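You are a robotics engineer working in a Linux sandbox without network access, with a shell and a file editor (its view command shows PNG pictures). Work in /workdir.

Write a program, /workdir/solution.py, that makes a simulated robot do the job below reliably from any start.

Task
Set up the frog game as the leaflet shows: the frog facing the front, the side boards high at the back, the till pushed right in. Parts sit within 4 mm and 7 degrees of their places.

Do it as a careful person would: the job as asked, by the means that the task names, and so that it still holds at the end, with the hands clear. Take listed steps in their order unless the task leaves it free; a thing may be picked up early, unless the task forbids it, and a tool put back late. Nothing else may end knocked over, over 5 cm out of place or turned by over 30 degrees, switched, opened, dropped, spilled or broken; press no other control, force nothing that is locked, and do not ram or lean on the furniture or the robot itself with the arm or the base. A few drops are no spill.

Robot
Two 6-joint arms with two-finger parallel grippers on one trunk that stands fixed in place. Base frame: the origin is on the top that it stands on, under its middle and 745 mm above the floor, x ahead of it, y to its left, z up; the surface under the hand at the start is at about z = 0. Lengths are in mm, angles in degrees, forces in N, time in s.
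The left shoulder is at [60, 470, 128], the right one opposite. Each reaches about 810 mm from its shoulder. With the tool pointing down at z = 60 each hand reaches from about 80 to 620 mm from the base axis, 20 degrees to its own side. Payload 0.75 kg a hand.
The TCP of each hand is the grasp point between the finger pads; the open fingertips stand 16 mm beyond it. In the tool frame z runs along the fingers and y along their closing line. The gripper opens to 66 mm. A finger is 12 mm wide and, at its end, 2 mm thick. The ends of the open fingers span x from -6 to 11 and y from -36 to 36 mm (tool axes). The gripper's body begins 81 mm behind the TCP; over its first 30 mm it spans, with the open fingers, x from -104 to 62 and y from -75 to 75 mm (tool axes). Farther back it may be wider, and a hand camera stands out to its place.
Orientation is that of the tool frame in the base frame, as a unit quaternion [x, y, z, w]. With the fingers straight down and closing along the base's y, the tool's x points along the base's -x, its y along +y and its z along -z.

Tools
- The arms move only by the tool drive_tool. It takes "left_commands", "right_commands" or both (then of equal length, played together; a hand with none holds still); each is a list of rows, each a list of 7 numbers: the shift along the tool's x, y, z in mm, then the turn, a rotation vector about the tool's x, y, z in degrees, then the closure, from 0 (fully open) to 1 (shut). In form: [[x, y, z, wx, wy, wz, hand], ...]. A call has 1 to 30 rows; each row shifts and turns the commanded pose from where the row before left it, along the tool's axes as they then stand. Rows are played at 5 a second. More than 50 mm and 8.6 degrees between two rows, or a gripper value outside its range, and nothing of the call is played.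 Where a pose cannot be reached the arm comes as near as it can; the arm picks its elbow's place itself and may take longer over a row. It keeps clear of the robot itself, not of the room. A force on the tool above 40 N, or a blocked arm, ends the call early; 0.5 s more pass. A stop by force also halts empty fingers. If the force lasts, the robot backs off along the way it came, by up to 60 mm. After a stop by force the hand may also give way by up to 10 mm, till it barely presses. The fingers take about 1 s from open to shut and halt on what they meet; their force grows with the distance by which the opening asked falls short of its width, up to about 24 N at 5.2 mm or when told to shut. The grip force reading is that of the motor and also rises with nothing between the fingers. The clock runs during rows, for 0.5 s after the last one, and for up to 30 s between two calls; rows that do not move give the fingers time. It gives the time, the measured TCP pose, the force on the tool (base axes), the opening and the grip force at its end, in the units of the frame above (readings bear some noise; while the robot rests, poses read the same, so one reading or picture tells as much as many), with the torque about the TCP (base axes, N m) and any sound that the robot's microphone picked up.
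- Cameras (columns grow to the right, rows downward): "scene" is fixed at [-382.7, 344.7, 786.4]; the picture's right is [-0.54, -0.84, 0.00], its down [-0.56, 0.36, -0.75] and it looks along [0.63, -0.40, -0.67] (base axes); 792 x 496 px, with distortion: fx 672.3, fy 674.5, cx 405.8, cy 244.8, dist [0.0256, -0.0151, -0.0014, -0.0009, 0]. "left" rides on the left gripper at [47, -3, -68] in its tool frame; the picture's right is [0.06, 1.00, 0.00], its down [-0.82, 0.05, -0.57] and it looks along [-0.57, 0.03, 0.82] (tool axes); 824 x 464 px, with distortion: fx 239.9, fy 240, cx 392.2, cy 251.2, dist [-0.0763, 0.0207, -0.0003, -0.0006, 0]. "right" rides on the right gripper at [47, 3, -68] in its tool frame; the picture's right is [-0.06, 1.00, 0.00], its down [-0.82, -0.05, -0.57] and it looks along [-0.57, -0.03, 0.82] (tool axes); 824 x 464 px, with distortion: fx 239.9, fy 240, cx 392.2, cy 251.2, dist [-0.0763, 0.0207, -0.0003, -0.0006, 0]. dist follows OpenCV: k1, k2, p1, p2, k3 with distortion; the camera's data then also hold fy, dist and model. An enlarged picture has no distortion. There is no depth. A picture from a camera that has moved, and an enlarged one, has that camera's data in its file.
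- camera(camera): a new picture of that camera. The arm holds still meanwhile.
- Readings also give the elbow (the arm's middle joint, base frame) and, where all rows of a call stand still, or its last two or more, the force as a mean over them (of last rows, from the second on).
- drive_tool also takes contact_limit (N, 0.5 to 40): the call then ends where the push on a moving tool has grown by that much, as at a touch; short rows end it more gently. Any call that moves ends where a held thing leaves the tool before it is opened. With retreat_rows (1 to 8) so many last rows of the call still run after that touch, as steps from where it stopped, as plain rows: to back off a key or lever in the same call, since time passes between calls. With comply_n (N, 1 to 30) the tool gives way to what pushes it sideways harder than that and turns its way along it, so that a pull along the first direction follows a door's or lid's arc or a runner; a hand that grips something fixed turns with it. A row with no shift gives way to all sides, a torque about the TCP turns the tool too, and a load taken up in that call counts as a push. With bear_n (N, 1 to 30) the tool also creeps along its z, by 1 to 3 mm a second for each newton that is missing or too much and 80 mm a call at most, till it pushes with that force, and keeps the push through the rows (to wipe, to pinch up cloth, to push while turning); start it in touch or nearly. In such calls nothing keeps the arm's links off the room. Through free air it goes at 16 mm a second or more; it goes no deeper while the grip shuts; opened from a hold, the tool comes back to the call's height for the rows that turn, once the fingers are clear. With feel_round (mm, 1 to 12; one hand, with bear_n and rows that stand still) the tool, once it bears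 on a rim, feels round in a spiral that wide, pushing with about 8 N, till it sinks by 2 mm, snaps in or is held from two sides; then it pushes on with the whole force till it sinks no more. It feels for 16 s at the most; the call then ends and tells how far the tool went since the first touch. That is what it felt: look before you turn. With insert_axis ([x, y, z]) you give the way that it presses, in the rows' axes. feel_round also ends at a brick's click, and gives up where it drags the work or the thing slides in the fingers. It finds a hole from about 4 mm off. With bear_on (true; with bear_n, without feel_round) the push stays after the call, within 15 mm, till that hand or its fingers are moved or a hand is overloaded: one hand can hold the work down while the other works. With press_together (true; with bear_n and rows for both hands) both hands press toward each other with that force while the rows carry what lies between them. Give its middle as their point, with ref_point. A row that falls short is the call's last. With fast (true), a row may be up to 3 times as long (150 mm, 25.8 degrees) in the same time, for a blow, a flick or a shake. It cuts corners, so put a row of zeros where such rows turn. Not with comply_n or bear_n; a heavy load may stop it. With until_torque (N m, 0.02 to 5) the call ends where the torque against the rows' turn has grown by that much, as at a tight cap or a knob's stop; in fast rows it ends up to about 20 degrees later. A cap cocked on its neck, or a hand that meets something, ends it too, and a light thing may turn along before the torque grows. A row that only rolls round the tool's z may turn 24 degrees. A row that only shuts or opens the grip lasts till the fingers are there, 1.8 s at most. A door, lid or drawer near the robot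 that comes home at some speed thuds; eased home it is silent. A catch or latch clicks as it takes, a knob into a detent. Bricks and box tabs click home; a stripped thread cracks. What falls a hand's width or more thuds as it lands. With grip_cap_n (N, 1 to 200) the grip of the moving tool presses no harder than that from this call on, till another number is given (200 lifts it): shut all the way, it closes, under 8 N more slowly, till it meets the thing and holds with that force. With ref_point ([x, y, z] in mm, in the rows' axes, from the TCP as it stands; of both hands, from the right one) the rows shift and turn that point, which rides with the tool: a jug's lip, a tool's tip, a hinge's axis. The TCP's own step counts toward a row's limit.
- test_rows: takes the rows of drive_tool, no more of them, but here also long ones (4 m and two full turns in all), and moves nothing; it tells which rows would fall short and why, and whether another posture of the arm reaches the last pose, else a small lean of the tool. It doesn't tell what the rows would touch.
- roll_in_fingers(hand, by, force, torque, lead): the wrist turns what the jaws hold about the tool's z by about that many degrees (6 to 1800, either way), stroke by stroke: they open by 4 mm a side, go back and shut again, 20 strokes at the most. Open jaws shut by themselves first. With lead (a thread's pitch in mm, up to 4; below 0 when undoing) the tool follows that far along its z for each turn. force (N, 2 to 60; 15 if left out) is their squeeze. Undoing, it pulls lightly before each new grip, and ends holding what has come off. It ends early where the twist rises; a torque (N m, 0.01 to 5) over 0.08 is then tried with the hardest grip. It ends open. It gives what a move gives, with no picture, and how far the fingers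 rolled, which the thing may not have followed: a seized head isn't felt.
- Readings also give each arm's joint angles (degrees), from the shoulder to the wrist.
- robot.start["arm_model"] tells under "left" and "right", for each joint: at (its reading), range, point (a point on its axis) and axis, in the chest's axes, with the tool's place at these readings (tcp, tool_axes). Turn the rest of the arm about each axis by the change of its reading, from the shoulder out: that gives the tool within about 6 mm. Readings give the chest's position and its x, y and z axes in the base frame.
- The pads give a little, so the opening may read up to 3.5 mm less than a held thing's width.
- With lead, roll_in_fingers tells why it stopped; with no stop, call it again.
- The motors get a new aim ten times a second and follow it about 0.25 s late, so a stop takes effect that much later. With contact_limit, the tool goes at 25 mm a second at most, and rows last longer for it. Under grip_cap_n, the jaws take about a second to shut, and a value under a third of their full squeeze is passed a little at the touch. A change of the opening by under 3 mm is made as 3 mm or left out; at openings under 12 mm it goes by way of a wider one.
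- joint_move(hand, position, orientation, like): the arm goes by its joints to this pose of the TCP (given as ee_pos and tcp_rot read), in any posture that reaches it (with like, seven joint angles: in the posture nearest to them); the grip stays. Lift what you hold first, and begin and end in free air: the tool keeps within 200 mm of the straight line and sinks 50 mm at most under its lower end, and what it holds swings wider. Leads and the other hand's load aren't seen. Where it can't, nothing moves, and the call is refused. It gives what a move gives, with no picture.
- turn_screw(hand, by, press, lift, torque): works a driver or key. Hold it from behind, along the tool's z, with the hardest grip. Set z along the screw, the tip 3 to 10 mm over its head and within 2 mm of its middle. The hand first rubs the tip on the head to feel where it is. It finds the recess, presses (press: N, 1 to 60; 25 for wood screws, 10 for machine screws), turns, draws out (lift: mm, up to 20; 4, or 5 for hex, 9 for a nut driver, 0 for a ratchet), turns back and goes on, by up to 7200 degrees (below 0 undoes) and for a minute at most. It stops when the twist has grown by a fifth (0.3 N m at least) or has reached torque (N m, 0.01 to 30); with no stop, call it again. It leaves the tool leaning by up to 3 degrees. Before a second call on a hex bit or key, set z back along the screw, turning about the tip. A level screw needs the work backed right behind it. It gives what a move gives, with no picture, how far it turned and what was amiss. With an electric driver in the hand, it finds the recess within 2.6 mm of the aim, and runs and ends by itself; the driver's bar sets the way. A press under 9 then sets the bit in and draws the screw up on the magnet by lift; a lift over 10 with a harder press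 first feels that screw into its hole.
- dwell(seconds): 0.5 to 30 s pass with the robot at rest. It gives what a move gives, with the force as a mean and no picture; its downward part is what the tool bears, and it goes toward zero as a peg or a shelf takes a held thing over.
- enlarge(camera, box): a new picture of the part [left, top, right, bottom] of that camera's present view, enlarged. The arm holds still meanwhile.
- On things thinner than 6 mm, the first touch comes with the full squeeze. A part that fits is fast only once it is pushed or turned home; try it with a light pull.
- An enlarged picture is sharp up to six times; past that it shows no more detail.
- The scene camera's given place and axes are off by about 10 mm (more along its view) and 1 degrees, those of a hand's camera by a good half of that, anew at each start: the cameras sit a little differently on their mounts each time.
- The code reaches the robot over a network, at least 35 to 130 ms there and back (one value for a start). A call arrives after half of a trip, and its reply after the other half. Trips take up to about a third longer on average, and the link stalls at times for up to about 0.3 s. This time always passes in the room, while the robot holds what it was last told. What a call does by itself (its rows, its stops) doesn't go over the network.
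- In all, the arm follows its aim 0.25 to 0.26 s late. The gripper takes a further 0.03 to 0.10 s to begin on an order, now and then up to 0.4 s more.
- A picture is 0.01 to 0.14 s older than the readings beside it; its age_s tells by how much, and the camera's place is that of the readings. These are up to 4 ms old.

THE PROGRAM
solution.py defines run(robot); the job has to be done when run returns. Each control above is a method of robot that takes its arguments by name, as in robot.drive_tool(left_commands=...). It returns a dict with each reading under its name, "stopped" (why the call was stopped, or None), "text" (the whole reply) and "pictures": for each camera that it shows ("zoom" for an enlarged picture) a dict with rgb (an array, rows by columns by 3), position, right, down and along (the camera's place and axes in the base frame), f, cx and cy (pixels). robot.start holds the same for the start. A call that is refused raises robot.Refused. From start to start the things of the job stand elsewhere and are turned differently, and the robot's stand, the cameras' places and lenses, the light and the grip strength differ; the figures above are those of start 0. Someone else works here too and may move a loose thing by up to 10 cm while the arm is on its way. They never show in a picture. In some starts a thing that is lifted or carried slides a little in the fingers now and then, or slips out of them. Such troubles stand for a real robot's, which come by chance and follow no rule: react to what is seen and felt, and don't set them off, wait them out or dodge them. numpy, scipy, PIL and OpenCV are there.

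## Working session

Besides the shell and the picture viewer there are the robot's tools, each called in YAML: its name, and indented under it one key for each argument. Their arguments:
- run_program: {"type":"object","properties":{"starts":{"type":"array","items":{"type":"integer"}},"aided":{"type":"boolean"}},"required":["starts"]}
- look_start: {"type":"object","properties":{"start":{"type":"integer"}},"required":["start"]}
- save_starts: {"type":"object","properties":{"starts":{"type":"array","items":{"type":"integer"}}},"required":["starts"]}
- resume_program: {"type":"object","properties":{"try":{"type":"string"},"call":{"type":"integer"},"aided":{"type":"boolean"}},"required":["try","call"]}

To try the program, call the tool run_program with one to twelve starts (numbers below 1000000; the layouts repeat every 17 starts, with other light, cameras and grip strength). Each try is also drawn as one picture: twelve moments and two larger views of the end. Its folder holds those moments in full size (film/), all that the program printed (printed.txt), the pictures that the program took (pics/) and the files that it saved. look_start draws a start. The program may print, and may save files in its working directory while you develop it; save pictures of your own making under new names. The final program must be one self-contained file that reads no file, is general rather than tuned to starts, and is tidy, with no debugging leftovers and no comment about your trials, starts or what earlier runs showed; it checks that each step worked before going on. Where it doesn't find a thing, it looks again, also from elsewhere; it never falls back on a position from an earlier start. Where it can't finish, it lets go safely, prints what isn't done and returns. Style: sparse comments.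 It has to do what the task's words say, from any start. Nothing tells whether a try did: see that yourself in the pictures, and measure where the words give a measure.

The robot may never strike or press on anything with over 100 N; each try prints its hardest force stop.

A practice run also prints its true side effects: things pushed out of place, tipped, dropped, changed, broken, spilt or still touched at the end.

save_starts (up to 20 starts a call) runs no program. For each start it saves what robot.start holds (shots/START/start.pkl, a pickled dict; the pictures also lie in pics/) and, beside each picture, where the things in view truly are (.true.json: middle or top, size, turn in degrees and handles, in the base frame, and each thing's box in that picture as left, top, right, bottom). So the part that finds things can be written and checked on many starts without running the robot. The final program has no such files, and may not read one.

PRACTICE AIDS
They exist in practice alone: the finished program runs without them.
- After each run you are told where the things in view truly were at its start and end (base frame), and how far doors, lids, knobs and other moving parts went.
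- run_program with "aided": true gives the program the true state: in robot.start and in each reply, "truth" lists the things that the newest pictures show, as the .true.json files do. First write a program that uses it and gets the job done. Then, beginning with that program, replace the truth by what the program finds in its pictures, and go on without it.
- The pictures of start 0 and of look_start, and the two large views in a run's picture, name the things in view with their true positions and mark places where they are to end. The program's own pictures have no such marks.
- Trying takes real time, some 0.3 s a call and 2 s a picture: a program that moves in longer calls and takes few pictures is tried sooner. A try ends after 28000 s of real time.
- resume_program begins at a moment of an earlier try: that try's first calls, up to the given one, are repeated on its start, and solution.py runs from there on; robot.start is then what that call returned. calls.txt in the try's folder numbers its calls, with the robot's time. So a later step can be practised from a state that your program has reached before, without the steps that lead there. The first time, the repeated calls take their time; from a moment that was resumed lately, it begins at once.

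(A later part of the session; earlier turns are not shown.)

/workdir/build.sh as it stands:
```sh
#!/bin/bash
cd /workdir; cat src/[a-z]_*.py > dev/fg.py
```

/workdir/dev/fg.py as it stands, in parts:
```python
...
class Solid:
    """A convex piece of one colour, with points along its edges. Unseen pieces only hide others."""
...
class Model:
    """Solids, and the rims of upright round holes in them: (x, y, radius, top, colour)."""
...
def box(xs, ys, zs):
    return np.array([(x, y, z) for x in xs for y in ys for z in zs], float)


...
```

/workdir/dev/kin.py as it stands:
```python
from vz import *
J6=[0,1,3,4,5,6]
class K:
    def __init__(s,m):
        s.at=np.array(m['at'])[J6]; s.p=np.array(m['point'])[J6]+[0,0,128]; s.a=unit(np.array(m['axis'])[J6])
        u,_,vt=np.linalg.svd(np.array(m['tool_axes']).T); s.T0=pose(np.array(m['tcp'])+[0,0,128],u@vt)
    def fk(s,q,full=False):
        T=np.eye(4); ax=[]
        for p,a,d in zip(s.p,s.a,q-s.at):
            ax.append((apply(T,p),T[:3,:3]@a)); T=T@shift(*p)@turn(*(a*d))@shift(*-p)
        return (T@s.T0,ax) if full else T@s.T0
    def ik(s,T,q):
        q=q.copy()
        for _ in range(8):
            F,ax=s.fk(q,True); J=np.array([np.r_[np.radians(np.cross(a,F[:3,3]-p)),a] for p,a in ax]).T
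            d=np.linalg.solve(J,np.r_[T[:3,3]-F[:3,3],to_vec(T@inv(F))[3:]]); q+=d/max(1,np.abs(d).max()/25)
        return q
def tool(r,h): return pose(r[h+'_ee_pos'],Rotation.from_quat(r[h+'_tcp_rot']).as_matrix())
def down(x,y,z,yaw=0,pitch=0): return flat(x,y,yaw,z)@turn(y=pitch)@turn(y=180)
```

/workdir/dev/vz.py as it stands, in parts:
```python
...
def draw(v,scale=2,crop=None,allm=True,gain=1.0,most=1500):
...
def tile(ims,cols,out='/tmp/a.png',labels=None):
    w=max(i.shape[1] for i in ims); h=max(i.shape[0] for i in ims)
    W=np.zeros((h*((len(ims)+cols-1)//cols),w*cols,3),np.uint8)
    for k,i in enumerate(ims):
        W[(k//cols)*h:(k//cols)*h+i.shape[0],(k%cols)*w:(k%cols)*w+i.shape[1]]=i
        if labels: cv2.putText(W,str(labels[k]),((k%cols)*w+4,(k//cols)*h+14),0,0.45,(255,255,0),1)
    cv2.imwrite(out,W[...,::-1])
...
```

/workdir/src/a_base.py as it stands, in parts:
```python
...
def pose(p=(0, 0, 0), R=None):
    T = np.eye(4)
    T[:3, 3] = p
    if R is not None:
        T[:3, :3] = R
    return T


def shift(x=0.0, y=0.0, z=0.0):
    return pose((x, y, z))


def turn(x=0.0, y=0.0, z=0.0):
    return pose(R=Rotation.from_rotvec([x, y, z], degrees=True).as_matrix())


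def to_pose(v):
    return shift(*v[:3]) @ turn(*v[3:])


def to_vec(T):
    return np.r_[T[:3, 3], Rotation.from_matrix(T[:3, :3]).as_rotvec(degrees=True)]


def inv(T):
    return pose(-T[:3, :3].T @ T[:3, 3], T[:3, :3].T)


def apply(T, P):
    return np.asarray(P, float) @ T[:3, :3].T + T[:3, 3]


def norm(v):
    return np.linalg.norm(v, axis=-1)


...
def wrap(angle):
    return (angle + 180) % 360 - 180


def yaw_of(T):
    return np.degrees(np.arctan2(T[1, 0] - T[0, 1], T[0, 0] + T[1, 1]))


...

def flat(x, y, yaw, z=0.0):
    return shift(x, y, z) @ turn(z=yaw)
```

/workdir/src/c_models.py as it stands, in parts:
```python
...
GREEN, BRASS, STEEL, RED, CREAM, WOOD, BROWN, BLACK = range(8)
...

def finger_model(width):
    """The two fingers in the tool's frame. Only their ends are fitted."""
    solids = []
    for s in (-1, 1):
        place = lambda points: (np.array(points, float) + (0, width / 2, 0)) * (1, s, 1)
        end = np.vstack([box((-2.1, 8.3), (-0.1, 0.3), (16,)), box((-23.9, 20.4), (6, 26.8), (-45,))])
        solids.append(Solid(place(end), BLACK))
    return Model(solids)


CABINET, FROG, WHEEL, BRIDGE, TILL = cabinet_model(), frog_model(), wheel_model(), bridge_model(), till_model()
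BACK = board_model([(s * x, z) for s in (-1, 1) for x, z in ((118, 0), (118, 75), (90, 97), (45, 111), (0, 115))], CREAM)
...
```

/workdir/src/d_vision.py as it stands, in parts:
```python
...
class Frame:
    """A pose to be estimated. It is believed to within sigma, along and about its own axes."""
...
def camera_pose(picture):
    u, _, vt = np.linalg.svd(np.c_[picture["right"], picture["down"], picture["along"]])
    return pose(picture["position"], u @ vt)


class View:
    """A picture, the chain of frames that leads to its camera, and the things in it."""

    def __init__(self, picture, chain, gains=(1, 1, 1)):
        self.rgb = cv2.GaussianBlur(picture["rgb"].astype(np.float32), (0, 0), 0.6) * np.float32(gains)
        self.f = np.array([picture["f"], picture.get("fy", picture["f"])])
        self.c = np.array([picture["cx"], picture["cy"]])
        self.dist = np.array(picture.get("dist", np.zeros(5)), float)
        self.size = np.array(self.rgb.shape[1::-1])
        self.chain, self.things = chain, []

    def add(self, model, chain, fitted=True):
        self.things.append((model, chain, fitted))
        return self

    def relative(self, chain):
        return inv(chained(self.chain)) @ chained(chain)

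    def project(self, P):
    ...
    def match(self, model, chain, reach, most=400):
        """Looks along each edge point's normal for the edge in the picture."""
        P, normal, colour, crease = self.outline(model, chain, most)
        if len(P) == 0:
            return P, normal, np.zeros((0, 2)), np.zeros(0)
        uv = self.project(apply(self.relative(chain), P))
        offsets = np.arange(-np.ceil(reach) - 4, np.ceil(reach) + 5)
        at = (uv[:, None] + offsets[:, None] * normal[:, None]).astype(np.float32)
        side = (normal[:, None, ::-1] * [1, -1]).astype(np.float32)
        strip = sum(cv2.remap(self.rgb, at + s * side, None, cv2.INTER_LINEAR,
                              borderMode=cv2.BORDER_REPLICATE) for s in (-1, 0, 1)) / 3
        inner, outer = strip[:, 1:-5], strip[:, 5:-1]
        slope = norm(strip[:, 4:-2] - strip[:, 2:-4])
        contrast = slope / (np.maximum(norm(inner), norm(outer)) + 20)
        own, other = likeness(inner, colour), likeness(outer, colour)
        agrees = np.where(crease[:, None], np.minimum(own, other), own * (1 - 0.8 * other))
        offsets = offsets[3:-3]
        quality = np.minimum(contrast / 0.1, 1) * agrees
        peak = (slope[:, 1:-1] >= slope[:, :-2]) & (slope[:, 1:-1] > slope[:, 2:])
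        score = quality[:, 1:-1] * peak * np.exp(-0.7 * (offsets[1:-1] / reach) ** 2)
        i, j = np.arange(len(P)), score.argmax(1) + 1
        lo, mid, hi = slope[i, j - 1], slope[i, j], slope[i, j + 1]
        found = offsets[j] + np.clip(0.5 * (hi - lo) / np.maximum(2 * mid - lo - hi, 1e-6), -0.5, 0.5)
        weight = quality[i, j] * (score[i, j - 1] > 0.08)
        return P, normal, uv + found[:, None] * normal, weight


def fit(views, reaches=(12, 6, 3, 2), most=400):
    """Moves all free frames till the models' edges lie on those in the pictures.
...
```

```bash
cd /workdir; cat runs/009_start1/solution.py; ls runs/006_start1/pics | head -80 | tr '\n' ' '; cat tools/mont.py
```

```text
import sys; sys.path.insert(0,'/workdir/dev')
from kin import *
def run(robot):
    h='right'; k=K(robot.start['arm_model'][h]); log=[]; S={}
    rng=np.random.default_rng(0)
    def rec(tag,r):
        q=k.ik(tool(r,h),np.array(r[h+'_joint angles'])[J6]); S['q']=q; S['r']=r
        log.append((tag,k.ik(S['cmd'],q),q,{a:b for a,b in r.items() if a not in('pictures','truth')})); return q
    def jm(T):
        r=robot.joint_move(hand=h,position=list(T[:3,3]),orientation=list(Rotation.from_matrix(T[:3,:3]).as_quat())); S['cmd']=T; rec('jm',r)
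        print('jm',r['t'],to_vec(inv(T)@tool(r,h)))
    def play(tag,Ts,**kw):
        rows=[]
        if norm(Ts[0][:3,3]-S['cmd'][:3,3])>45: play('x',[S['cmd']@to_pose(to_vec(inv(S['cmd'])@Ts[0])/2)])
        for T in Ts: rows.append([float(a) for a in to_vec(inv(S['cmd'])@T)]+[0]); S['cmd']=T
        return rec(tag,robot.drive_tool(right_commands=rows,**kw))
    for T in (down(250,-100,200),down(250,-200,170,30),down(200,-100,160,10),down(203,-100,160,10),down(203,-100,155,10),down(200,-50,150,0,10)): jm(T)
    q0=k.ik(S['cmd'],S['q'])
    # random joint walks
    qc=q0.copy(); sc=np.array([.3,.7,.6,.4,.5,.5])
    for i in range(60):
        qc=qc+rng.normal(0,1,6)*sc-0.1*(qc-q0); play('walk',[k.fk(qc)]*2)
    # slow ramps
    for sg in (1,-1):
        for i in range(20):
            qc=qc+sg*np.array([.05,.12,.1,.08,.08,.08]); play('ramp',[k.fk(qc)])
    # dither
    B=np.array([.2,.8,-.55,.3,.35,.35])
    for mode,(per,a0,a1) in enumerate(((1,2.5,0.6),(2,1.8,0.5),(1,3,0.9))):
        bias=np.zeros(6)
        for i in range(8):
            qt=q0+rng.normal(0,1,6)*sc
            for j in range(2):
                n=28//per; amp=np.linspace(a0,a1,n)*(-1)**np.arange(n)
                q=play(f'dith{mode}',[k.fk(qt+bias+a*B) for a in amp for _ in range(per)]+[k.fk(qt+bias)])
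                log[-1]+=(qt,); bias+=0.7*(qt-q)
    pickle.dump((log,robot.start['arm_model'][h]),open('data.pkl','wb'))
000_left.json 000_left.png 000_right.json 000_right.png 000_scene.json 000_scene.png 005_right.json 005_right.png 007_right.json 007_right.png 009_right.json 009_right.png 012_right.json 012_right.png 014_right.json 014_right.png 016_right.json 016_right.png 019_right.json 019_right.png 021_right.json 021_right.png 023_right.json 023_right.png 025_right.json 025_right.png 028_right.json 028_right.png 030_right.json 030_right.png 032_right.json 032_right.png 034_right.json 034_right.png 037_right.json 037_right.png 039_right.json 039_right.png 041_right.json 041_right.png 044_right.json 044_right.png 046_right.json 046_right.png 048_right.json 048_right.png 052_right.json 052_right.png 054_right.json 054_right.png 056_right.json 056_right.png 058_right.json 058_right.png 061_right.json 061_right.png 063_right.json 063_right.png 065_right.json 065_right.png 067_right.json 067_right.png 069_right.json 069_right.png 072_right.json 072_right.png 074_right.json 074_right.png 076_right.json 076_right.png 078_right.json 078_right.png 080_right.json 080_right.png 086_left.json 086_left.png 088_left.json 088_left.png 090_left.json 090_left.png import sys
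from PIL import Image, ImageDraw
# mont.py out cols scale files...
out=sys.argv[1]; cols=int(sys.argv[2]); sc=float(sys.argv[3]); fs=sys.argv[4:]
ims=[Image.open(f).convert('RGB') for f in fs]
ims=[i.resize((int(i.width*sc),int(i.height*sc)),Image.LANCZOS) for i in ims]
w=max(i.width for i in ims); h=max(i.height for i in ims)
rows=(len(ims)+cols-1)//cols
W=Image.new('RGB',(w*cols,h*rows))
d=ImageDraw.Draw(W)
for k,i in enumerate(ims):
    W.paste(i,((k%cols)*w,(k//cols)*h))
    d.text(((k%cols)*w+3,(k//cols)*h+3),'/'.join(fs[k].split('/')[-1:]),fill=(255,255,0))
W.save(out)
```

```bash
cd /workdir; python tools/mont.py /tmp/a.png 3 0.6 runs/006_start1/pics/{014,016,021,023,025,030,032,034,037,039,044,048}_right.png; cat /tmp/t2.py | head -60
```

```text
import sys; sys.path.insert(0,'/workdir/dev')
from vz import *
from scipy.optimize import least_squares
# explicit line features: (A,B) 3D endpoints as function of params
def lines(q,w):
    x0,x1,zt,t,xa,xb,g,b,y0=q; L=[]
    for s in (1,-1):
        h=w/2+y0
        L+= [((x1,s*(h+t),zt),(xb,s*(h+b),-45),0.05,0.62),((x0,s*h,zt),(xa,s*(h+g),-45),0.05,0.95),((x0,s*h,zt),(x1,s*h,zt),0.15,0.85)]
    return L
sets=[]
for run in (1,8):
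    d=pickle.load(open(f'/workdir/runs/006_start{run}/data.pkl','rb'))
    for hand in ('right','left'):
        S=[(p,r) for tag,h,p,r,t in d['shots'] if tag=='grip' and h==hand][:4]
        p,r=S[0]; E=inv(pose(r[hand+'_ee_pos'],Rotation.from_quat(r[hand+'_tcp_rot']).as_matrix()))@camera_pose(p)
        sets.append((E,[(View(p,[]),r[hand+'_width']) for p,r in S]))
for s in range(17):
    r=pickle.load(open(f'/workdir/shots/{s}/start.pkl','rb'))
    for hand in ('right','left'):
        p=r['pictures'][hand]; E=inv(pose(r[hand+'_ee_pos'],Rotation.from_quat(r[hand+'_tcp_rot']).as_matrix()))@camera_pose(p)
        sets.append((E,[(View(p,[]),r[hand+'_width'])]))
q0=np.array([-6,6,16,1.5,-14,14,0,16,0.])
def pts(q,w):
    P=[];D=[]
    for a,b,u,v in lines(q,w):
        a=np.array(a,float);b=np.array(b,float); n=30 if v-u>0.75 or u<0.1 else 10
        P.append(a+(b-a)*np.linspace(u,v,n)[:,None]); D.append(np.tile(unit(b-a),(n,1)))
    return np.vstack(P),np.vstack(D)
def matches(q,E,v,w,reach):
    P,D=pts(q,w); T=inv(E); uv=v.project(apply(T,P)); n=unit((v.project(apply(T,P+0.1*D))-uv)[:,::-1]*[1,-1])
    cen=v.project(apply(T,np.c_[0*P[:,0],np.sign(P[:,1])*(w/2+3),np.minimum(P[:,2],5)])); n*=np.sign(((uv-cen)*n).sum(1))[:,None]
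    o=np.arange(-reach-3,reach+4); st=cv2.remap(v.rgb,(uv[:,None]+o[:,None]*n[:,None]).astype(np.float32),None,cv2.INTER_LINEAR)
    sl=norm(st[:,2:]-st[:,:-2])[:,1:-1]; inn=st[:,:-4]; out=st[:,4:]; o=o[2:-2]
    sc=sl*(inn.max(2)<95)*(out.max(2)>inn.max(2)+10)*np.exp(-0.3*(o/reach)**2); j=np.clip(sc.argmax(1),1,len(o)-2); i=np.arange(len(j))
    lo,mid,hi=sl[i,j-1],sl[i,j],sl[i,j+1]; f=o[j]+np.clip(0.5*(hi-lo)/np.maximum(2*mid-lo-hi,1e-6),-.5,.5)
    wt=(sc[i,j]>12)*v.inside(uv)*1.0
    if w<1: wt*=np.tile(np.r_[np.ones(30),np.zeros(40)],2)
    return uv+f[:,None]*n,n,wt
def solve(sets,q,X,reach,freeq=True):
    M=[[matches(q,E@to_pose(x),v,w,reach) for v,w in vs] for (E,vs),x in zip(sets,X)]
    def res1(q,x,E,vs,m):
        T=inv(E@to_pose(x)); return np.concatenate([((tg-v.project(apply(T,pts(q,w)[0])))*n).sum(1)*wt for (v,w),(tg,n,wt) in zip(vs,m)])
    for it in range(3):
        H=np.diag(1/np.array([5,5,.3,2,10,10,2,10,.5])**2); g=H@(q0-q); keep=[]
        for k,((E,vs),m) in enumerate(zip(sets,M)):
            x=X[k]; r=res1(q,x,E,vs,m); w=1/(1+(r/(0.3*reach))**2)**2
            Jx=np.array([(res1(q,x+e*1e-3,E,vs,m)-r)/1e-3 for e in np.eye(6)]).T
            Jq=np.array([(res1(q+e*1e-3,x,E,vs,m)-r)/1e-3 for e in np.eye(9)]).T*freeq
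            Pr=np.diag(1/np.array([3,3,4,.6,.6,.6])**2)
            A=Jx.T@(Jx*w[:,None])+Pr; B=Jq.T@(Jx*w[:,None]); gx=-Jx.T@(w*r)-Pr@x
            H+=Jq.T@(Jq*w[:,None])-B@np.linalg.solve(A,B.T); g+=-Jq.T@(w*r)-B@np.linalg.solve(A,gx); keep.append((A,B,gx,np.median(np.abs(r[r!=0]))))
        dq=np.linalg.solve(H,g); q=q+dq
        for k,(A,B,gx,_) in enumerate(keep): X[k]=X[k]+np.linalg.solve(A,gx-B.T@dq)
    print(reach,q,np.sqrt(np.diag(np.linalg.inv(H))),np.median([k[3] for k in keep]))
    return q,keep
X=np.zeros((len(sets),6)); q=q0.copy()
for reach in (40,30,20,15,10,6,4,3,2): q,keep=solve(sets,q,X,reach)
print(np.c_[X,[k[3] for k in keep]]); print(X.mean(0),X.std(0))
pickle.dump((q,X),open('/tmp/fing.pkl','wb'))
```

View /tmp/a.png

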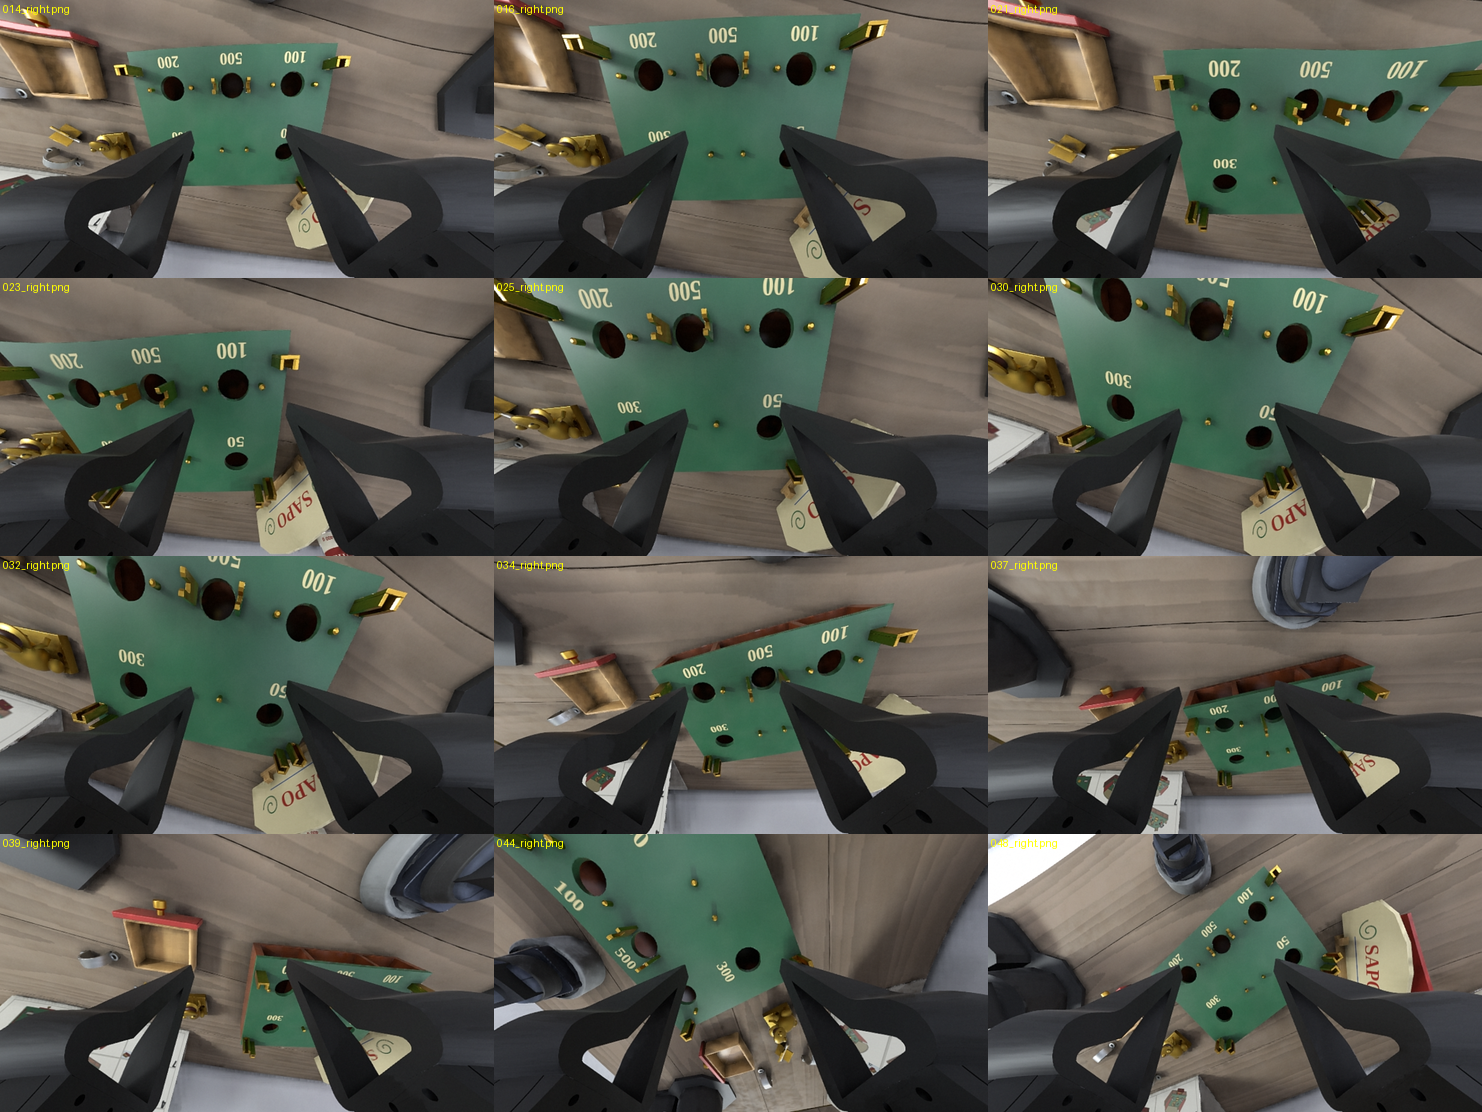

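```bash
cd /workdir; python - <<'E'
import json,numpy as np,glob
for k in range(17):
    T={}
    for f in glob.glob(f'shots/{k}/pics/*.true.json'):
        for t in json.load(open(f))['things']: T[(t['name'],tuple(t['centre']))]=t
    o=[]
    for n in ('frog game cabinet','brass frog','paddle wheel','little bridge','token till','game leaflet','board rest'):
        for t in T.values():
            if t['name']==n:
                x,y,_=t['centre']; o.append(f"{n.split()[-1][:3]}({x:.0f},{y:.0f},{t['yaw']:.0f})"+(f"r{np.hypot(x-60,y+470):.0f}" if np.hypot(x-60,y+470)<230 else ''))
    print(k,' '.join(o))
E
```

```text
0 cab(198,-11,-83) fro(340,-219,-60) whe(270,-449,-2)r211 bri(305,-323,-124) bri(325,-454,-64) til(80,-266,-128)r205 lea(518,-433,-86) res(275,244,-87)
1 cab(233,6,-76) fro(334,-228,-73) whe(330,-331,-22) bri(271,-423,-75)r216 bri(394,-361,-111) til(192,-299,-82)r216 lea(547,-436,-89) res(355,265,-104)
2 cab(229,-12,-71) fro(363,-259,-55) whe(208,-468,-14)r148 bri(290,-332,-82) bri(328,-440,-87) til(157,-292,-77)r203 lea(544,-418,-91) res(356,280,-110)
3 cab(214,-15,-100) fro(323,-254,-79) whe(177,-261,-12) bri(241,-326,-74) bri(307,-379,-118) til(46,-265,-118)r205 lea(483,-415,-91) res(168,266,-108)
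4 cab(199,-40,-91) fro(375,-282,-61) whe(253,-446,-14)r194 bri(270,-295,-68) bri(344,-381,-110) til(157,-308,-106)r189 lea(537,-457,-91) res(381,228,-63)
5 cab(198,-22,-79) fro(357,-271,-112) whe(237,-412,23)r186 bri(291,-375,-97) bri(380,-441,-64) til(109,-315,-116)r163 lea(541,-387,-91) res(209,269,-121)
6 cab(225,16,-82) fro(319,-244,-99) whe(158,-340,-15)r163 bri(235,-341,-90)r217 bri(301,-348,-63) til(103,-226,-83) lea(475,-392,-90) res(313,277,-100)
7 cab(241,-5,-83) fro(380,-208,-77) whe(235,-433,-38)r179 bri(324,-339,-102) bri(310,-451,-77) til(120,-280,-105)r199 lea(539,-448,-88) res(221,259,-87)
8 cab(186,-78,-92) fro(421,-231,-83) whe(267,-502,5)r209 bri(115,-328,-73)r152 bri(326,-455,-90) til(262,-310,-80) lea(495,-502,-90) res(239,212,-104)
9 cab(180,-50,-90) fro(370,-155,-77) whe(223,-448,0)r164 bri(304,-407,-86) bri(323,-282,-89) til(188,-298,-101)r214 lea(530,-422,-85) res(368,253,-54)
10 cab(210,-31,-84) fro(372,-300,-79) whe(215,-436,25)r159 bri(293,-327,-77) bri(329,-456,-123) til(131,-283,-103)r200 lea(533,-410,-90) res(312,247,-55)
11 cab(234,-32,-73) fro(423,-252,-74) whe(291,-461,23) bri(352,-303,-84) bri(413,-412,-63) til(230,-316,-95)r229 lea(589,-456,-91) res(411,279,-98)
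12 cab(201,-8,-77) fro(344,-229,-63) whe(240,-454,-3)r181 bri(292,-424,-77) bri(387,-322,-69) til(214,-258,-95) lea(536,-386,-92) res(258,288,-69)
13 cab(200,-7,-87) fro(337,-277,-113) whe(201,-438,27)r145 bri(198,-278,-103) bri(323,-460,-98) til(84,-295,-115)r177 res(239,263,-64)
14 cab(232,10,-87) fro(339,-210,-54) whe(325,-296,-7) bri(277,-315,-86) bri(407,-229,-95) til(184,-220,-95) lea(542,-416,-91) res(388,305,-113)
15 cab(221,-15,-78) fro(411,-238,-67) whe(296,-460,10) bri(364,-390,-92) bri(414,-350,-117) til(241,-300,-116) lea(578,-434,-93) res(405,252,-100)
16 cab(201,-62,-87) fro(384,-237,-85) whe(250,-445,33)r192 bri(402,-327,-94) bri(302,-317,-104) til(180,-308,-73)r202 lea(543,-454,-88) res(350,244,-82)
```

```bash
cd /workdir; python - <<'E'
import re
s=open('src/a_base.py').read()
s=s.replace('''def flat(x, y, yaw, z=0.0):
    return shift(x, y, z) @ turn(z=yaw)
''','''def flat(x, y, yaw, z=0.0):
    c, s = np.cos(np.radians(yaw)), np.sin(np.radians(yaw))
    return np.array([[c, -s, 0, x], [s, c, 0, y], [0, 0, 1, z], [0, 0, 0, 1]])


def from_axes(origin, axes):
    u, _, vt = np.linalg.svd(np.transpose(axes))
    return pose(origin, u @ vt)


def down(x, y, z, yaw=0.0, lean=0.0):
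    """A tool pose with the fingers down; they point towards the camera's side by lean."""
    return flat(x, y, yaw, z) @ turn(y=180 + lean)
''')
open('src/a_base.py','w').write(s)

s=open('src/c_models.py').read()
a=s.index('def finger_model'); b=s.index('CABINET, FROG')
s=s[:a]+'''def finger_model(width):
    """The two fingers in the tool's frame. Only their ends are fitted."""
    tip, root = box((-2.1, 8.3), (-0.1, 0.3), (16,)), box((-23.9, 20.4), (6, 26.8), (-45,))
    pieces = ((tip, tip + 0.62 * (root - tip)), (tip + 0.6 * (root - tip), root),
              (tip + 0.62 * (root - tip), box((-26, 22), (6, 38), (-45, -90))))
    return Model([Solid((np.vstack(p) + (0, width / 2, 0)) * (1, s, 1), BLACK, seen=k == 0)
                  for s in (-1, 1) for k, p in enumerate(pieces)])


'''+s[b:]
open('src/c_models.py','w').write(s)

s=open('src/d_vision.py').read()
s=s.replace('''    u, _, vt = np.linalg.svd(np.c_[picture["right"], picture["down"], picture["along"]])
    return pose(picture["position"], u @ vt)''','''    return from_axes(picture["position"], [picture[k] for k in ("right", "down", "along")])''')
open('src/d_vision.py','w').write(s)
E
cat > src/e_arm.py <<'E'
# ---------------------------------------------------------------- the arms

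JOINTS = [0, 1, 3, 4, 5, 6]
STICTION = np.array([0.2, 0.8, 0.55, 0.3, 0.35, 0.35])
SAG = np.array([0, 1.2, 0.4, 0, 0, 0])
OPEN = 66.0


class Trouble(Exception):
    """A step has not worked."""


class Arm:
    """One arm. Its poses are the true ones: the read joint angles plus calibrated offsets."""

    def __init__(self, robot, hand):
        start, model = robot.start, robot.start["arm_model"][hand]
        self.robot, self.hand, self.side = robot, hand, 1 if hand == "left" else -1
        chest = from_axes(start["chest position"], start["chest axes"])
        self.links, last = [], np.eye(4)
        for j in JOINTS:
            axis = Rotation.align_vectors([model["axis"][j]], [[0, 0, 1]])[0].as_matrix()
            joint = chest @ pose(model["point"][j], axis)
            self.links.append(inv(last) @ joint @ flat(0, 0, -model["at"][j]))
            last = joint
        self.links.append(inv(last) @ chest @ from_axes(model["tcp"], model["tool_axes"]))
        self.home, self.limits = np.array(model["at"])[JOINTS], np.array(model["range"])[JOINTS]
        self.misreadings = [Frame(np.eye(4), [1e-3] * 5 + [2.5]) for _ in JOINTS]
        self.offsets, self.bias, self.lead = np.zeros(6), -SAG, np.zeros(6)
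        self.opening, self.command = OPEN, None
        self.read(start)
        self.aim = self.q
        self.mount = Frame(inv(self.read_pose) @ camera_pose(start["pictures"][hand]), (5, 0.6))

    def frames(self, q):
        out = [np.eye(4)]
        for link, angle in zip(self.links, np.r_[q, 0]):
            out.append(out[-1] @ link @ flat(0, 0, angle))
        return np.array(out[1:])

    def fk(self, q):
        return self.frames(q)[-1]

    def ik(self, T, q):
        for _ in range(40):
            F = self.frames(q)
            axes = F[:6, :3, 2]
            J = np.c_[np.radians(np.cross(axes, F[6, :3, 3] - F[:6, :3, 3])), 4 * axes].T
            miss = np.r_[T[:3, 3] - F[6, :3, 3], 4 * to_vec(T @ inv(F[6]))[3:]]
            if norm(miss) < 1e-3:
                break
            step = np.linalg.solve(J.T @ J + 1e-3 * np.eye(6), J.T @ miss)
            q = q + step / max(1, np.abs(step).max() / 20)
        return q

    def solve(self, T):
        """The joint angles for a pose, or None where the arm doesn't reach it with ease."""
        rolled = T @ turn(z=yaw_of(inv(T) @ self.fk(self.home)))
        q = wrap(self.ik(T, self.ik(rolled, self.home)))
        F = self.frames(q)
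        free = np.minimum(q - self.offsets - self.limits[:, 0], self.limits[:, 1] - q + self.offsets).min()
        if norm(to_vec(inv(T) @ F[6])) < 0.1 and free > 4 and norm(F[4, :3, 3] - F[1, :3, 3]) < 598:
            return q

    def read(self, reply):
        value = lambda name: reply[f"{self.hand}_{name}"]
        self.read_pose = pose(value("ee_pos"), Rotation.from_quat(value("tcp_rot")).as_matrix())
        self.q = self.ik(self.read_pose, np.array(value("joint angles"))[JOINTS]) + self.offsets
        self.T = self.fk(self.q)
        self.width, self.force = value("width"), np.array(value("contact_force"))

    def adopt_calibration(self):
        change = np.array([to_vec(f.T)[5] for f in self.misreadings]) - self.offsets
        self.offsets, self.aim, self.q = self.offsets + change, self.aim + change, self.q + change
        self.T = self.fk(self.q)

    def chain(self):
        """The frames that lead to the tool, with each joint's offset free."""
        frames = []
        for link, angle, misreading in zip(self.links, self.q - self.offsets, self.misreadings):
            frames += [Frame(link @ flat(0, 0, angle)), misreading]
        return frames + [Frame(self.links[-1])]

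    def anchor(self):
        """Rows are steps from the commanded pose, so that pose has to be set once."""
        T = self.fk(self.aim - self.offsets + self.bias)
        self.read(self.robot.joint_move(hand=self.hand, position=T[:3, 3].tolist(),
                                        orientation=Rotation.from_matrix(T[:3, :3]).as_quat().tolist()))
        self.command = T

    def play(self, path, shake=0.0, **options):
        """Runs through joint angles, a row each. Returns why it stopped early, or None."""
        rows = []
        for q, amount in zip(path, np.broadcast_to(shake, len(path))):
            self.lead = np.clip(self.lead + 3 * (q - self.aim), -STICTION, STICTION) * (amount == 0)
            self.aim = q
            wobble = amount * STICTION * [1, 1, -1, 1, 1, 1]
            step = inv(self.command) @ self.fk(q - self.offsets + self.bias + 0.8 * self.lead + wobble)
            size = to_vec(step)
            n = int(max(norm(size[:3]) / 45, norm(size[3:]) / 8)) + 1
            for left in range(n, 0, -1):
                row = to_vec(step) / left
                step, self.command = inv(to_pose(row)) @ step, self.command @ to_pose(row)
                rows.append(row.tolist() + [float(1 - self.opening / OPEN)])
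        for k in range(0, len(rows), 30):
            reply = self.robot.drive_tool(**{self.hand + "_commands": rows[k:k + 30]}, **options)
            self.read(reply)
            if reply["stopped"] or "out of reach" in reply["text"]:
                self.command, self.aim, self.lead = self.read_pose, self.q, np.zeros(6)
                return reply["stopped"] or "out of reach"

    def line(self, goal, step):
        """Joint angles along a straight line of the TCP, starting and ending gently."""
        a, b = self.aim, self.solve(goal)
        if b is None:
            raise Trouble(f"the {self.hand} arm does not reach")
        p, d = self.fk(a)[:3, 3], goal[:3, 3] - self.fk(a)[:3, 3]
        n = int(1.5 * max(norm(d), 5 * np.abs(b - a).max()) / step) + 1
        path = []
        for s in 0.5 - 0.5 * np.cos(np.pi * np.arange(1, n + 1) / n):
            q = a + s * (b - a)
            path.append(self.ik(pose(p + s * d, self.fk(q)[:3, :3]), q))
        return path + [b]

    def go(self, goal, step=35, **options):
        return self.play(self.line(goal, step), **options)

    def settle(self, q, tolerance=0.8):
        """Shakes the joints free of their friction, and learns their sag, till they stand at q."""
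        for _ in range(4):
            shake = np.repeat(np.linspace(1.8, 0.5, 10) * np.tile([-1, 1], 5), 2)
            stopped = self.play([q] * 21, np.r_[shake, 0])
            if stopped:
                return stopped
            self.bias = self.bias + 0.7 * (q - self.q)
            if norm(self.T[:2, 3] - self.fk(q)[:2, 3]) < tolerance and np.abs(q - self.q).max() < 0.3:
                break

    def grip(self, opening, **options):
        self.opening = opening
        return self.play([self.aim] * 7, **options)

    def look(self):
        reply = self.robot.camera(camera=self.hand)
        self.read(reply)
        view = View(reply["pictures"][self.hand], [Frame(self.T, (0.7, 0.15)), Frame(self.mount.T)])
        view.add(finger_model(self.width), view.chain[:1], fitted=False)
        view.balance()
        return view


E
python - <<'E'
s=open('/workdir/src/d_vision.py').read()
s=s.replace('''    def __init__(self, picture, chain, gains=(1, 1, 1)):
        self.rgb = cv2.GaussianBlur(picture["rgb"].astype(np.float32), (0, 0), 0.6) * np.float32(gains)''','''    def __init__(self, picture, chain):
        self.rgb = cv2.GaussianBlur(picture["rgb"].astype(np.float32), (0, 0), 0.6)''')
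s=s.replace('''    def relative(self, chain):''','''    def pixels(self, uv):
        return cv2.remap(self.rgb, uv.astype(np.float32), None, cv2.INTER_LINEAR, borderMode=cv2.BORDER_REPLICATE)

    def balance(self):
        """Scales the colours so that the fingers, which are the first thing in view, are a dark grey."""
        model, chain, _ = self.things[0]
        ends = [s.points for s in model.solids if len(s.edges)]
        blend = np.random.default_rng(0).dirichlet(np.ones(8), 200)
        uv = self.project(apply(self.relative(chain), np.vstack([blend @ p for p in ends])))
        self.rgb *= 45 / np.maximum(np.median(self.pixels(uv[None])[0], axis=0), 5)

    def relative(self, chain):''')
s=s.replace('''        at = (uv[:, None] + offsets[:, None] * normal[:, None]).astype(np.float32)
        side = (normal[:, None, ::-1] * [1, -1]).astype(np.float32)
        strip = sum(cv2.remap(self.rgb, at + s * side, None, cv2.INTER_LINEAR,
                              borderMode=cv2.BORDER_REPLICATE) for s in (-1, 0, 1)) / 3''','''        at = uv[:, None] + offsets[:, None] * normal[:, None]
        strip = sum(self.pixels(at + s * normal[:, None, ::-1] * [1, -1]) for s in (-1, 0, 1)) / 3''')
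open('/workdir/src/d_vision.py','w').write(s)
E
./build.sh; cat > /tmp/u1.py <<'E'
import sys; sys.path.insert(0,'/workdir/dev')
from vz import *
import time
class R: pass
ims=[]
for k in range(17):
    r=R(); r.start=pickle.load(open(f'/workdir/shots/{k}/start.pkl','rb'))
    for h in ('left','right'):
        a=Arm(r,h); t=time.time(); M0=a.mount.T.copy(); res=[]
        v=View(r.start['pictures'][h],[a.mount]).add(finger_model(a.width),[]); raw=v.rgb.copy()
        for d in [(0,0,0),(-7,0,0),(7,0,0),(0,-7,0),(0,7,0),(0,0,-10),(0,0,10)]:
            a.mount.T=shift(*d)@M0
            m=list(fit([v],(30,20,12,8,5,3,2),100).values())[0]; res.append((m[0]*m[1],m,a.mount.T))
        best=max(res,key=lambda x:x[0]); a.mount.T=best[2]
        v.balance(); g=raw.mean((0,1))/v.rgb.mean((0,1))*45
        print(k,h,np.array([x[1][0] for x in res]),best[1][1],to_vec(inv(M0)@best[2]),g.round(),round(time.time()-t,1))
        if h=='left': ims.append(draw(v,0.6,[120,120,700,464]))
tile(ims,4)
E
python /tmp/u1.py
```

```text
0 left [0.98 0.98 0.98 0.98 0.98 0.98 0.98] 92 [6.41 1.17 7.84 0.04 0.43 0.01] [24. 22. 21.] 0.2
0 right [0.98 0.98 0.98 0.98 0.98 0.98 0.98] 94 [-2.33 -3.84  9.59 -0.15 -0.2   0.18] [33. 31. 31.] 0.2
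1 left [0.98 0.32 0.98 0.98 0.98 0.98 0.98] 89 [ 4.33 -5.39  6.4   0.19  0.38  0.16] [39. 38. 38.] 0.2
1 right [1. 1. 1. 1. 1. 1. 1.] 73 [-2.74 -0.69 -5.18 -0.01 -0.23  0.4 ] [28. 28. 29.] 0.1
2 left [0.94 0.94 0.94 0.94 0.94 0.94 0.94] 94 [-1.8  -0.24 10.97 -0.19  0.24 -0.1 ] [25. 23. 23.] 0.2
2 right [0.99 0.99 0.99 0.99 0.99 0.99 0.99] 76 [-5.63  1.58 -2.84 -0.3  -0.29  0.09] [37. 32. 30.] 0.2
3 left [1. 1. 1. 1. 1. 1. 1.] 75 [-0.1   0.94 -0.13  0.04 -0.05 -0.12] [26. 25. 25.] 0.2
3 right [0.99 0.99 0.99 0.99 0.99 0.99 0.99] 77 [-1.93  0.99 -0.5   0.04 -0.13 -0.02] [38. 39. 42.] 0.1
4 left [0.95 0.95 0.44 0.95 0.95 0.95 0.95] 78 [-2.83  5.22  0.81 -0.47 -0.08  0.  ] [38. 34. 31.] 0.2
4 right [0.94 0.95 0.51 0.95 0.95 0.95 0.94] 73 [ 1.93  2.1  -6.32  0.06 -0.02 -0.37] [54. 51. 49.] 0.1
5 left [0.97 0.97 0.97 0.97 0.97 0.97 0.97] 76 [-2.5   3.32 -1.39 -0.04 -0.02 -0.04] [29. 32. 33.] 0.2
5 right [0.97 0.97 0.97 0.97 0.97 0.97 0.97] 71 [-1.22  3.04 -2.57  0.05  0.   -0.23] [28. 27. 24.] 0.2
6 left [0.97 0.97 0.97 0.97 0.97 0.97 0.97] 77 [ 0.29 -1.3  -1.38  0.29  0.18  0.19] [30. 30. 32.] 0.2
6 right [0.98 0.28 0.98 0.98 0.98 0.98 0.98] 83 [-4.06 -4.61 -1.41  0.15 -0.34 -0.14] [41. 42. 44.] 0.2
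7 left [0.99 0.99 0.26 0.99 0.99 0.99 0.99] 88 [ 2.96  2.48  8.08 -0.23  0.05 -0.93] [28. 27. 27.] 0.2
7 right [1. 1. 1. 1. 1. 1. 1.] 69 [ 1.98  2.81 -7.89 -0.07 -0.14  0.65] [34. 33. 34.] 0.1
8 left [0.99 0.99 0.99 0.99 0.99 0.99 0.99] 81 [-3.72  0.77  2.05  0.02  0.22  0.16] [35. 35. 38.] 0.2
8 right [0.95 0.95 0.95 0.95 0.95 0.95 0.95] 95 [ 4.62 -2.38  7.62  0.31 -0.02  0.03] [31. 31. 33.] 0.2
9 left [0.95 0.95 0.95 0.95 0.95 0.95 0.95] 85 [9.57 0.24 4.42 0.12 0.35 0.19] [28. 28. 28.] 0.2
9 right [0.95 0.95 0.95 0.95 0.95 0.95 0.95] 79 [ 1.71 -1.18  0.54 -0.02  0.09  0.28] [36. 39. 40.] 0.2
10 left [0.99 0.49 0.99 0.99 0.99 0.99 0.99] 98 [ -0.84  -0.73 -17.88  -0.13   0.26   0.51] [36. 33. 31.] 0.2
10 right [1. 1. 1. 1. 1. 1. 1.] 79 [ 0.72 -2.73  0.62  0.03 -0.31  0.45] [32. 32. 31.] 0.2
11 left [0.97 0.24 0.97 0.97 0.97 0.97 0.97] 75 [-0.34 -1.82 -0.95  0.    0.16  0.32] [22. 19. 17.] 0.1
11 right [0.99 0.99 0.46 0.99 0.99 0.99 0.99] 70 [ 0.9   7.49 -3.   -0.28  0.01 -0.16] [27. 24. 22.] 0.1
12 left [1.   1.   0.25 1.   1.   1.   1.  ] 80 [-5.89  3.73  1.38  0.11 -0.07  0.39] [22. 24. 25.] 0.2
12 right [0.96 0.96 0.96 0.96 0.96 0.96 0.96] 78 [-1.97 -2.27 -0.95  0.27 -0.   -0.31] [32. 32. 32.] 0.2
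13 left [1. 1. 1. 1. 1. 1. 1.] 71 [ 0.12  1.7  -4.82 -0.09  0.11 -0.4 ] [27. 24. 23.] 0.2
13 right [0.96 0.96 0.96 0.96 0.96 0.96 0.96] 68 [-0.59  4.56 -6.96 -0.09 -0.14  0.29] [48. 43. 43.] 0.2
14 left [1.   1.   0.51 1.   1.   1.   1.  ] 73 [-7.82  4.   -1.16 -0.03  0.11  0.21] [28. 29. 32.] 0.2
14 right [0.89 0.89 0.89 0.89 0.89 0.89 0.89] 74 [-6.46  3.09 -2.94 -0.19 -0.21 -0.28] [34. 34. 38.] 0.2
15 left [0.97 0.97 0.97 0.97 0.97 0.97 0.97] 73 [-2.79 -4.64 15.55  0.04  0.01  0.52] [35. 30. 28.] 0.2
15 right [0.99 0.99 0.99 0.99 0.99 0.99 0.99] 79 [ 3.55 -1.88  1.3  -0.36  0.15  0.45] [43. 40. 38.] 0.2
16 left [0.99 0.24 0.99 0.99 0.99 0.99 0.99] 78 [-1.99 -2.9  -2.45  0.03  0.07 -0.51] [21. 21. 22.] 0.2
16 right [0.95 0.45 0.95 0.95 0.95 0.95 0.95] 78 [ 5.73 -3.37 -0.63  0.37  0.17  0.05] [36. 37. 39.] 0.2
```

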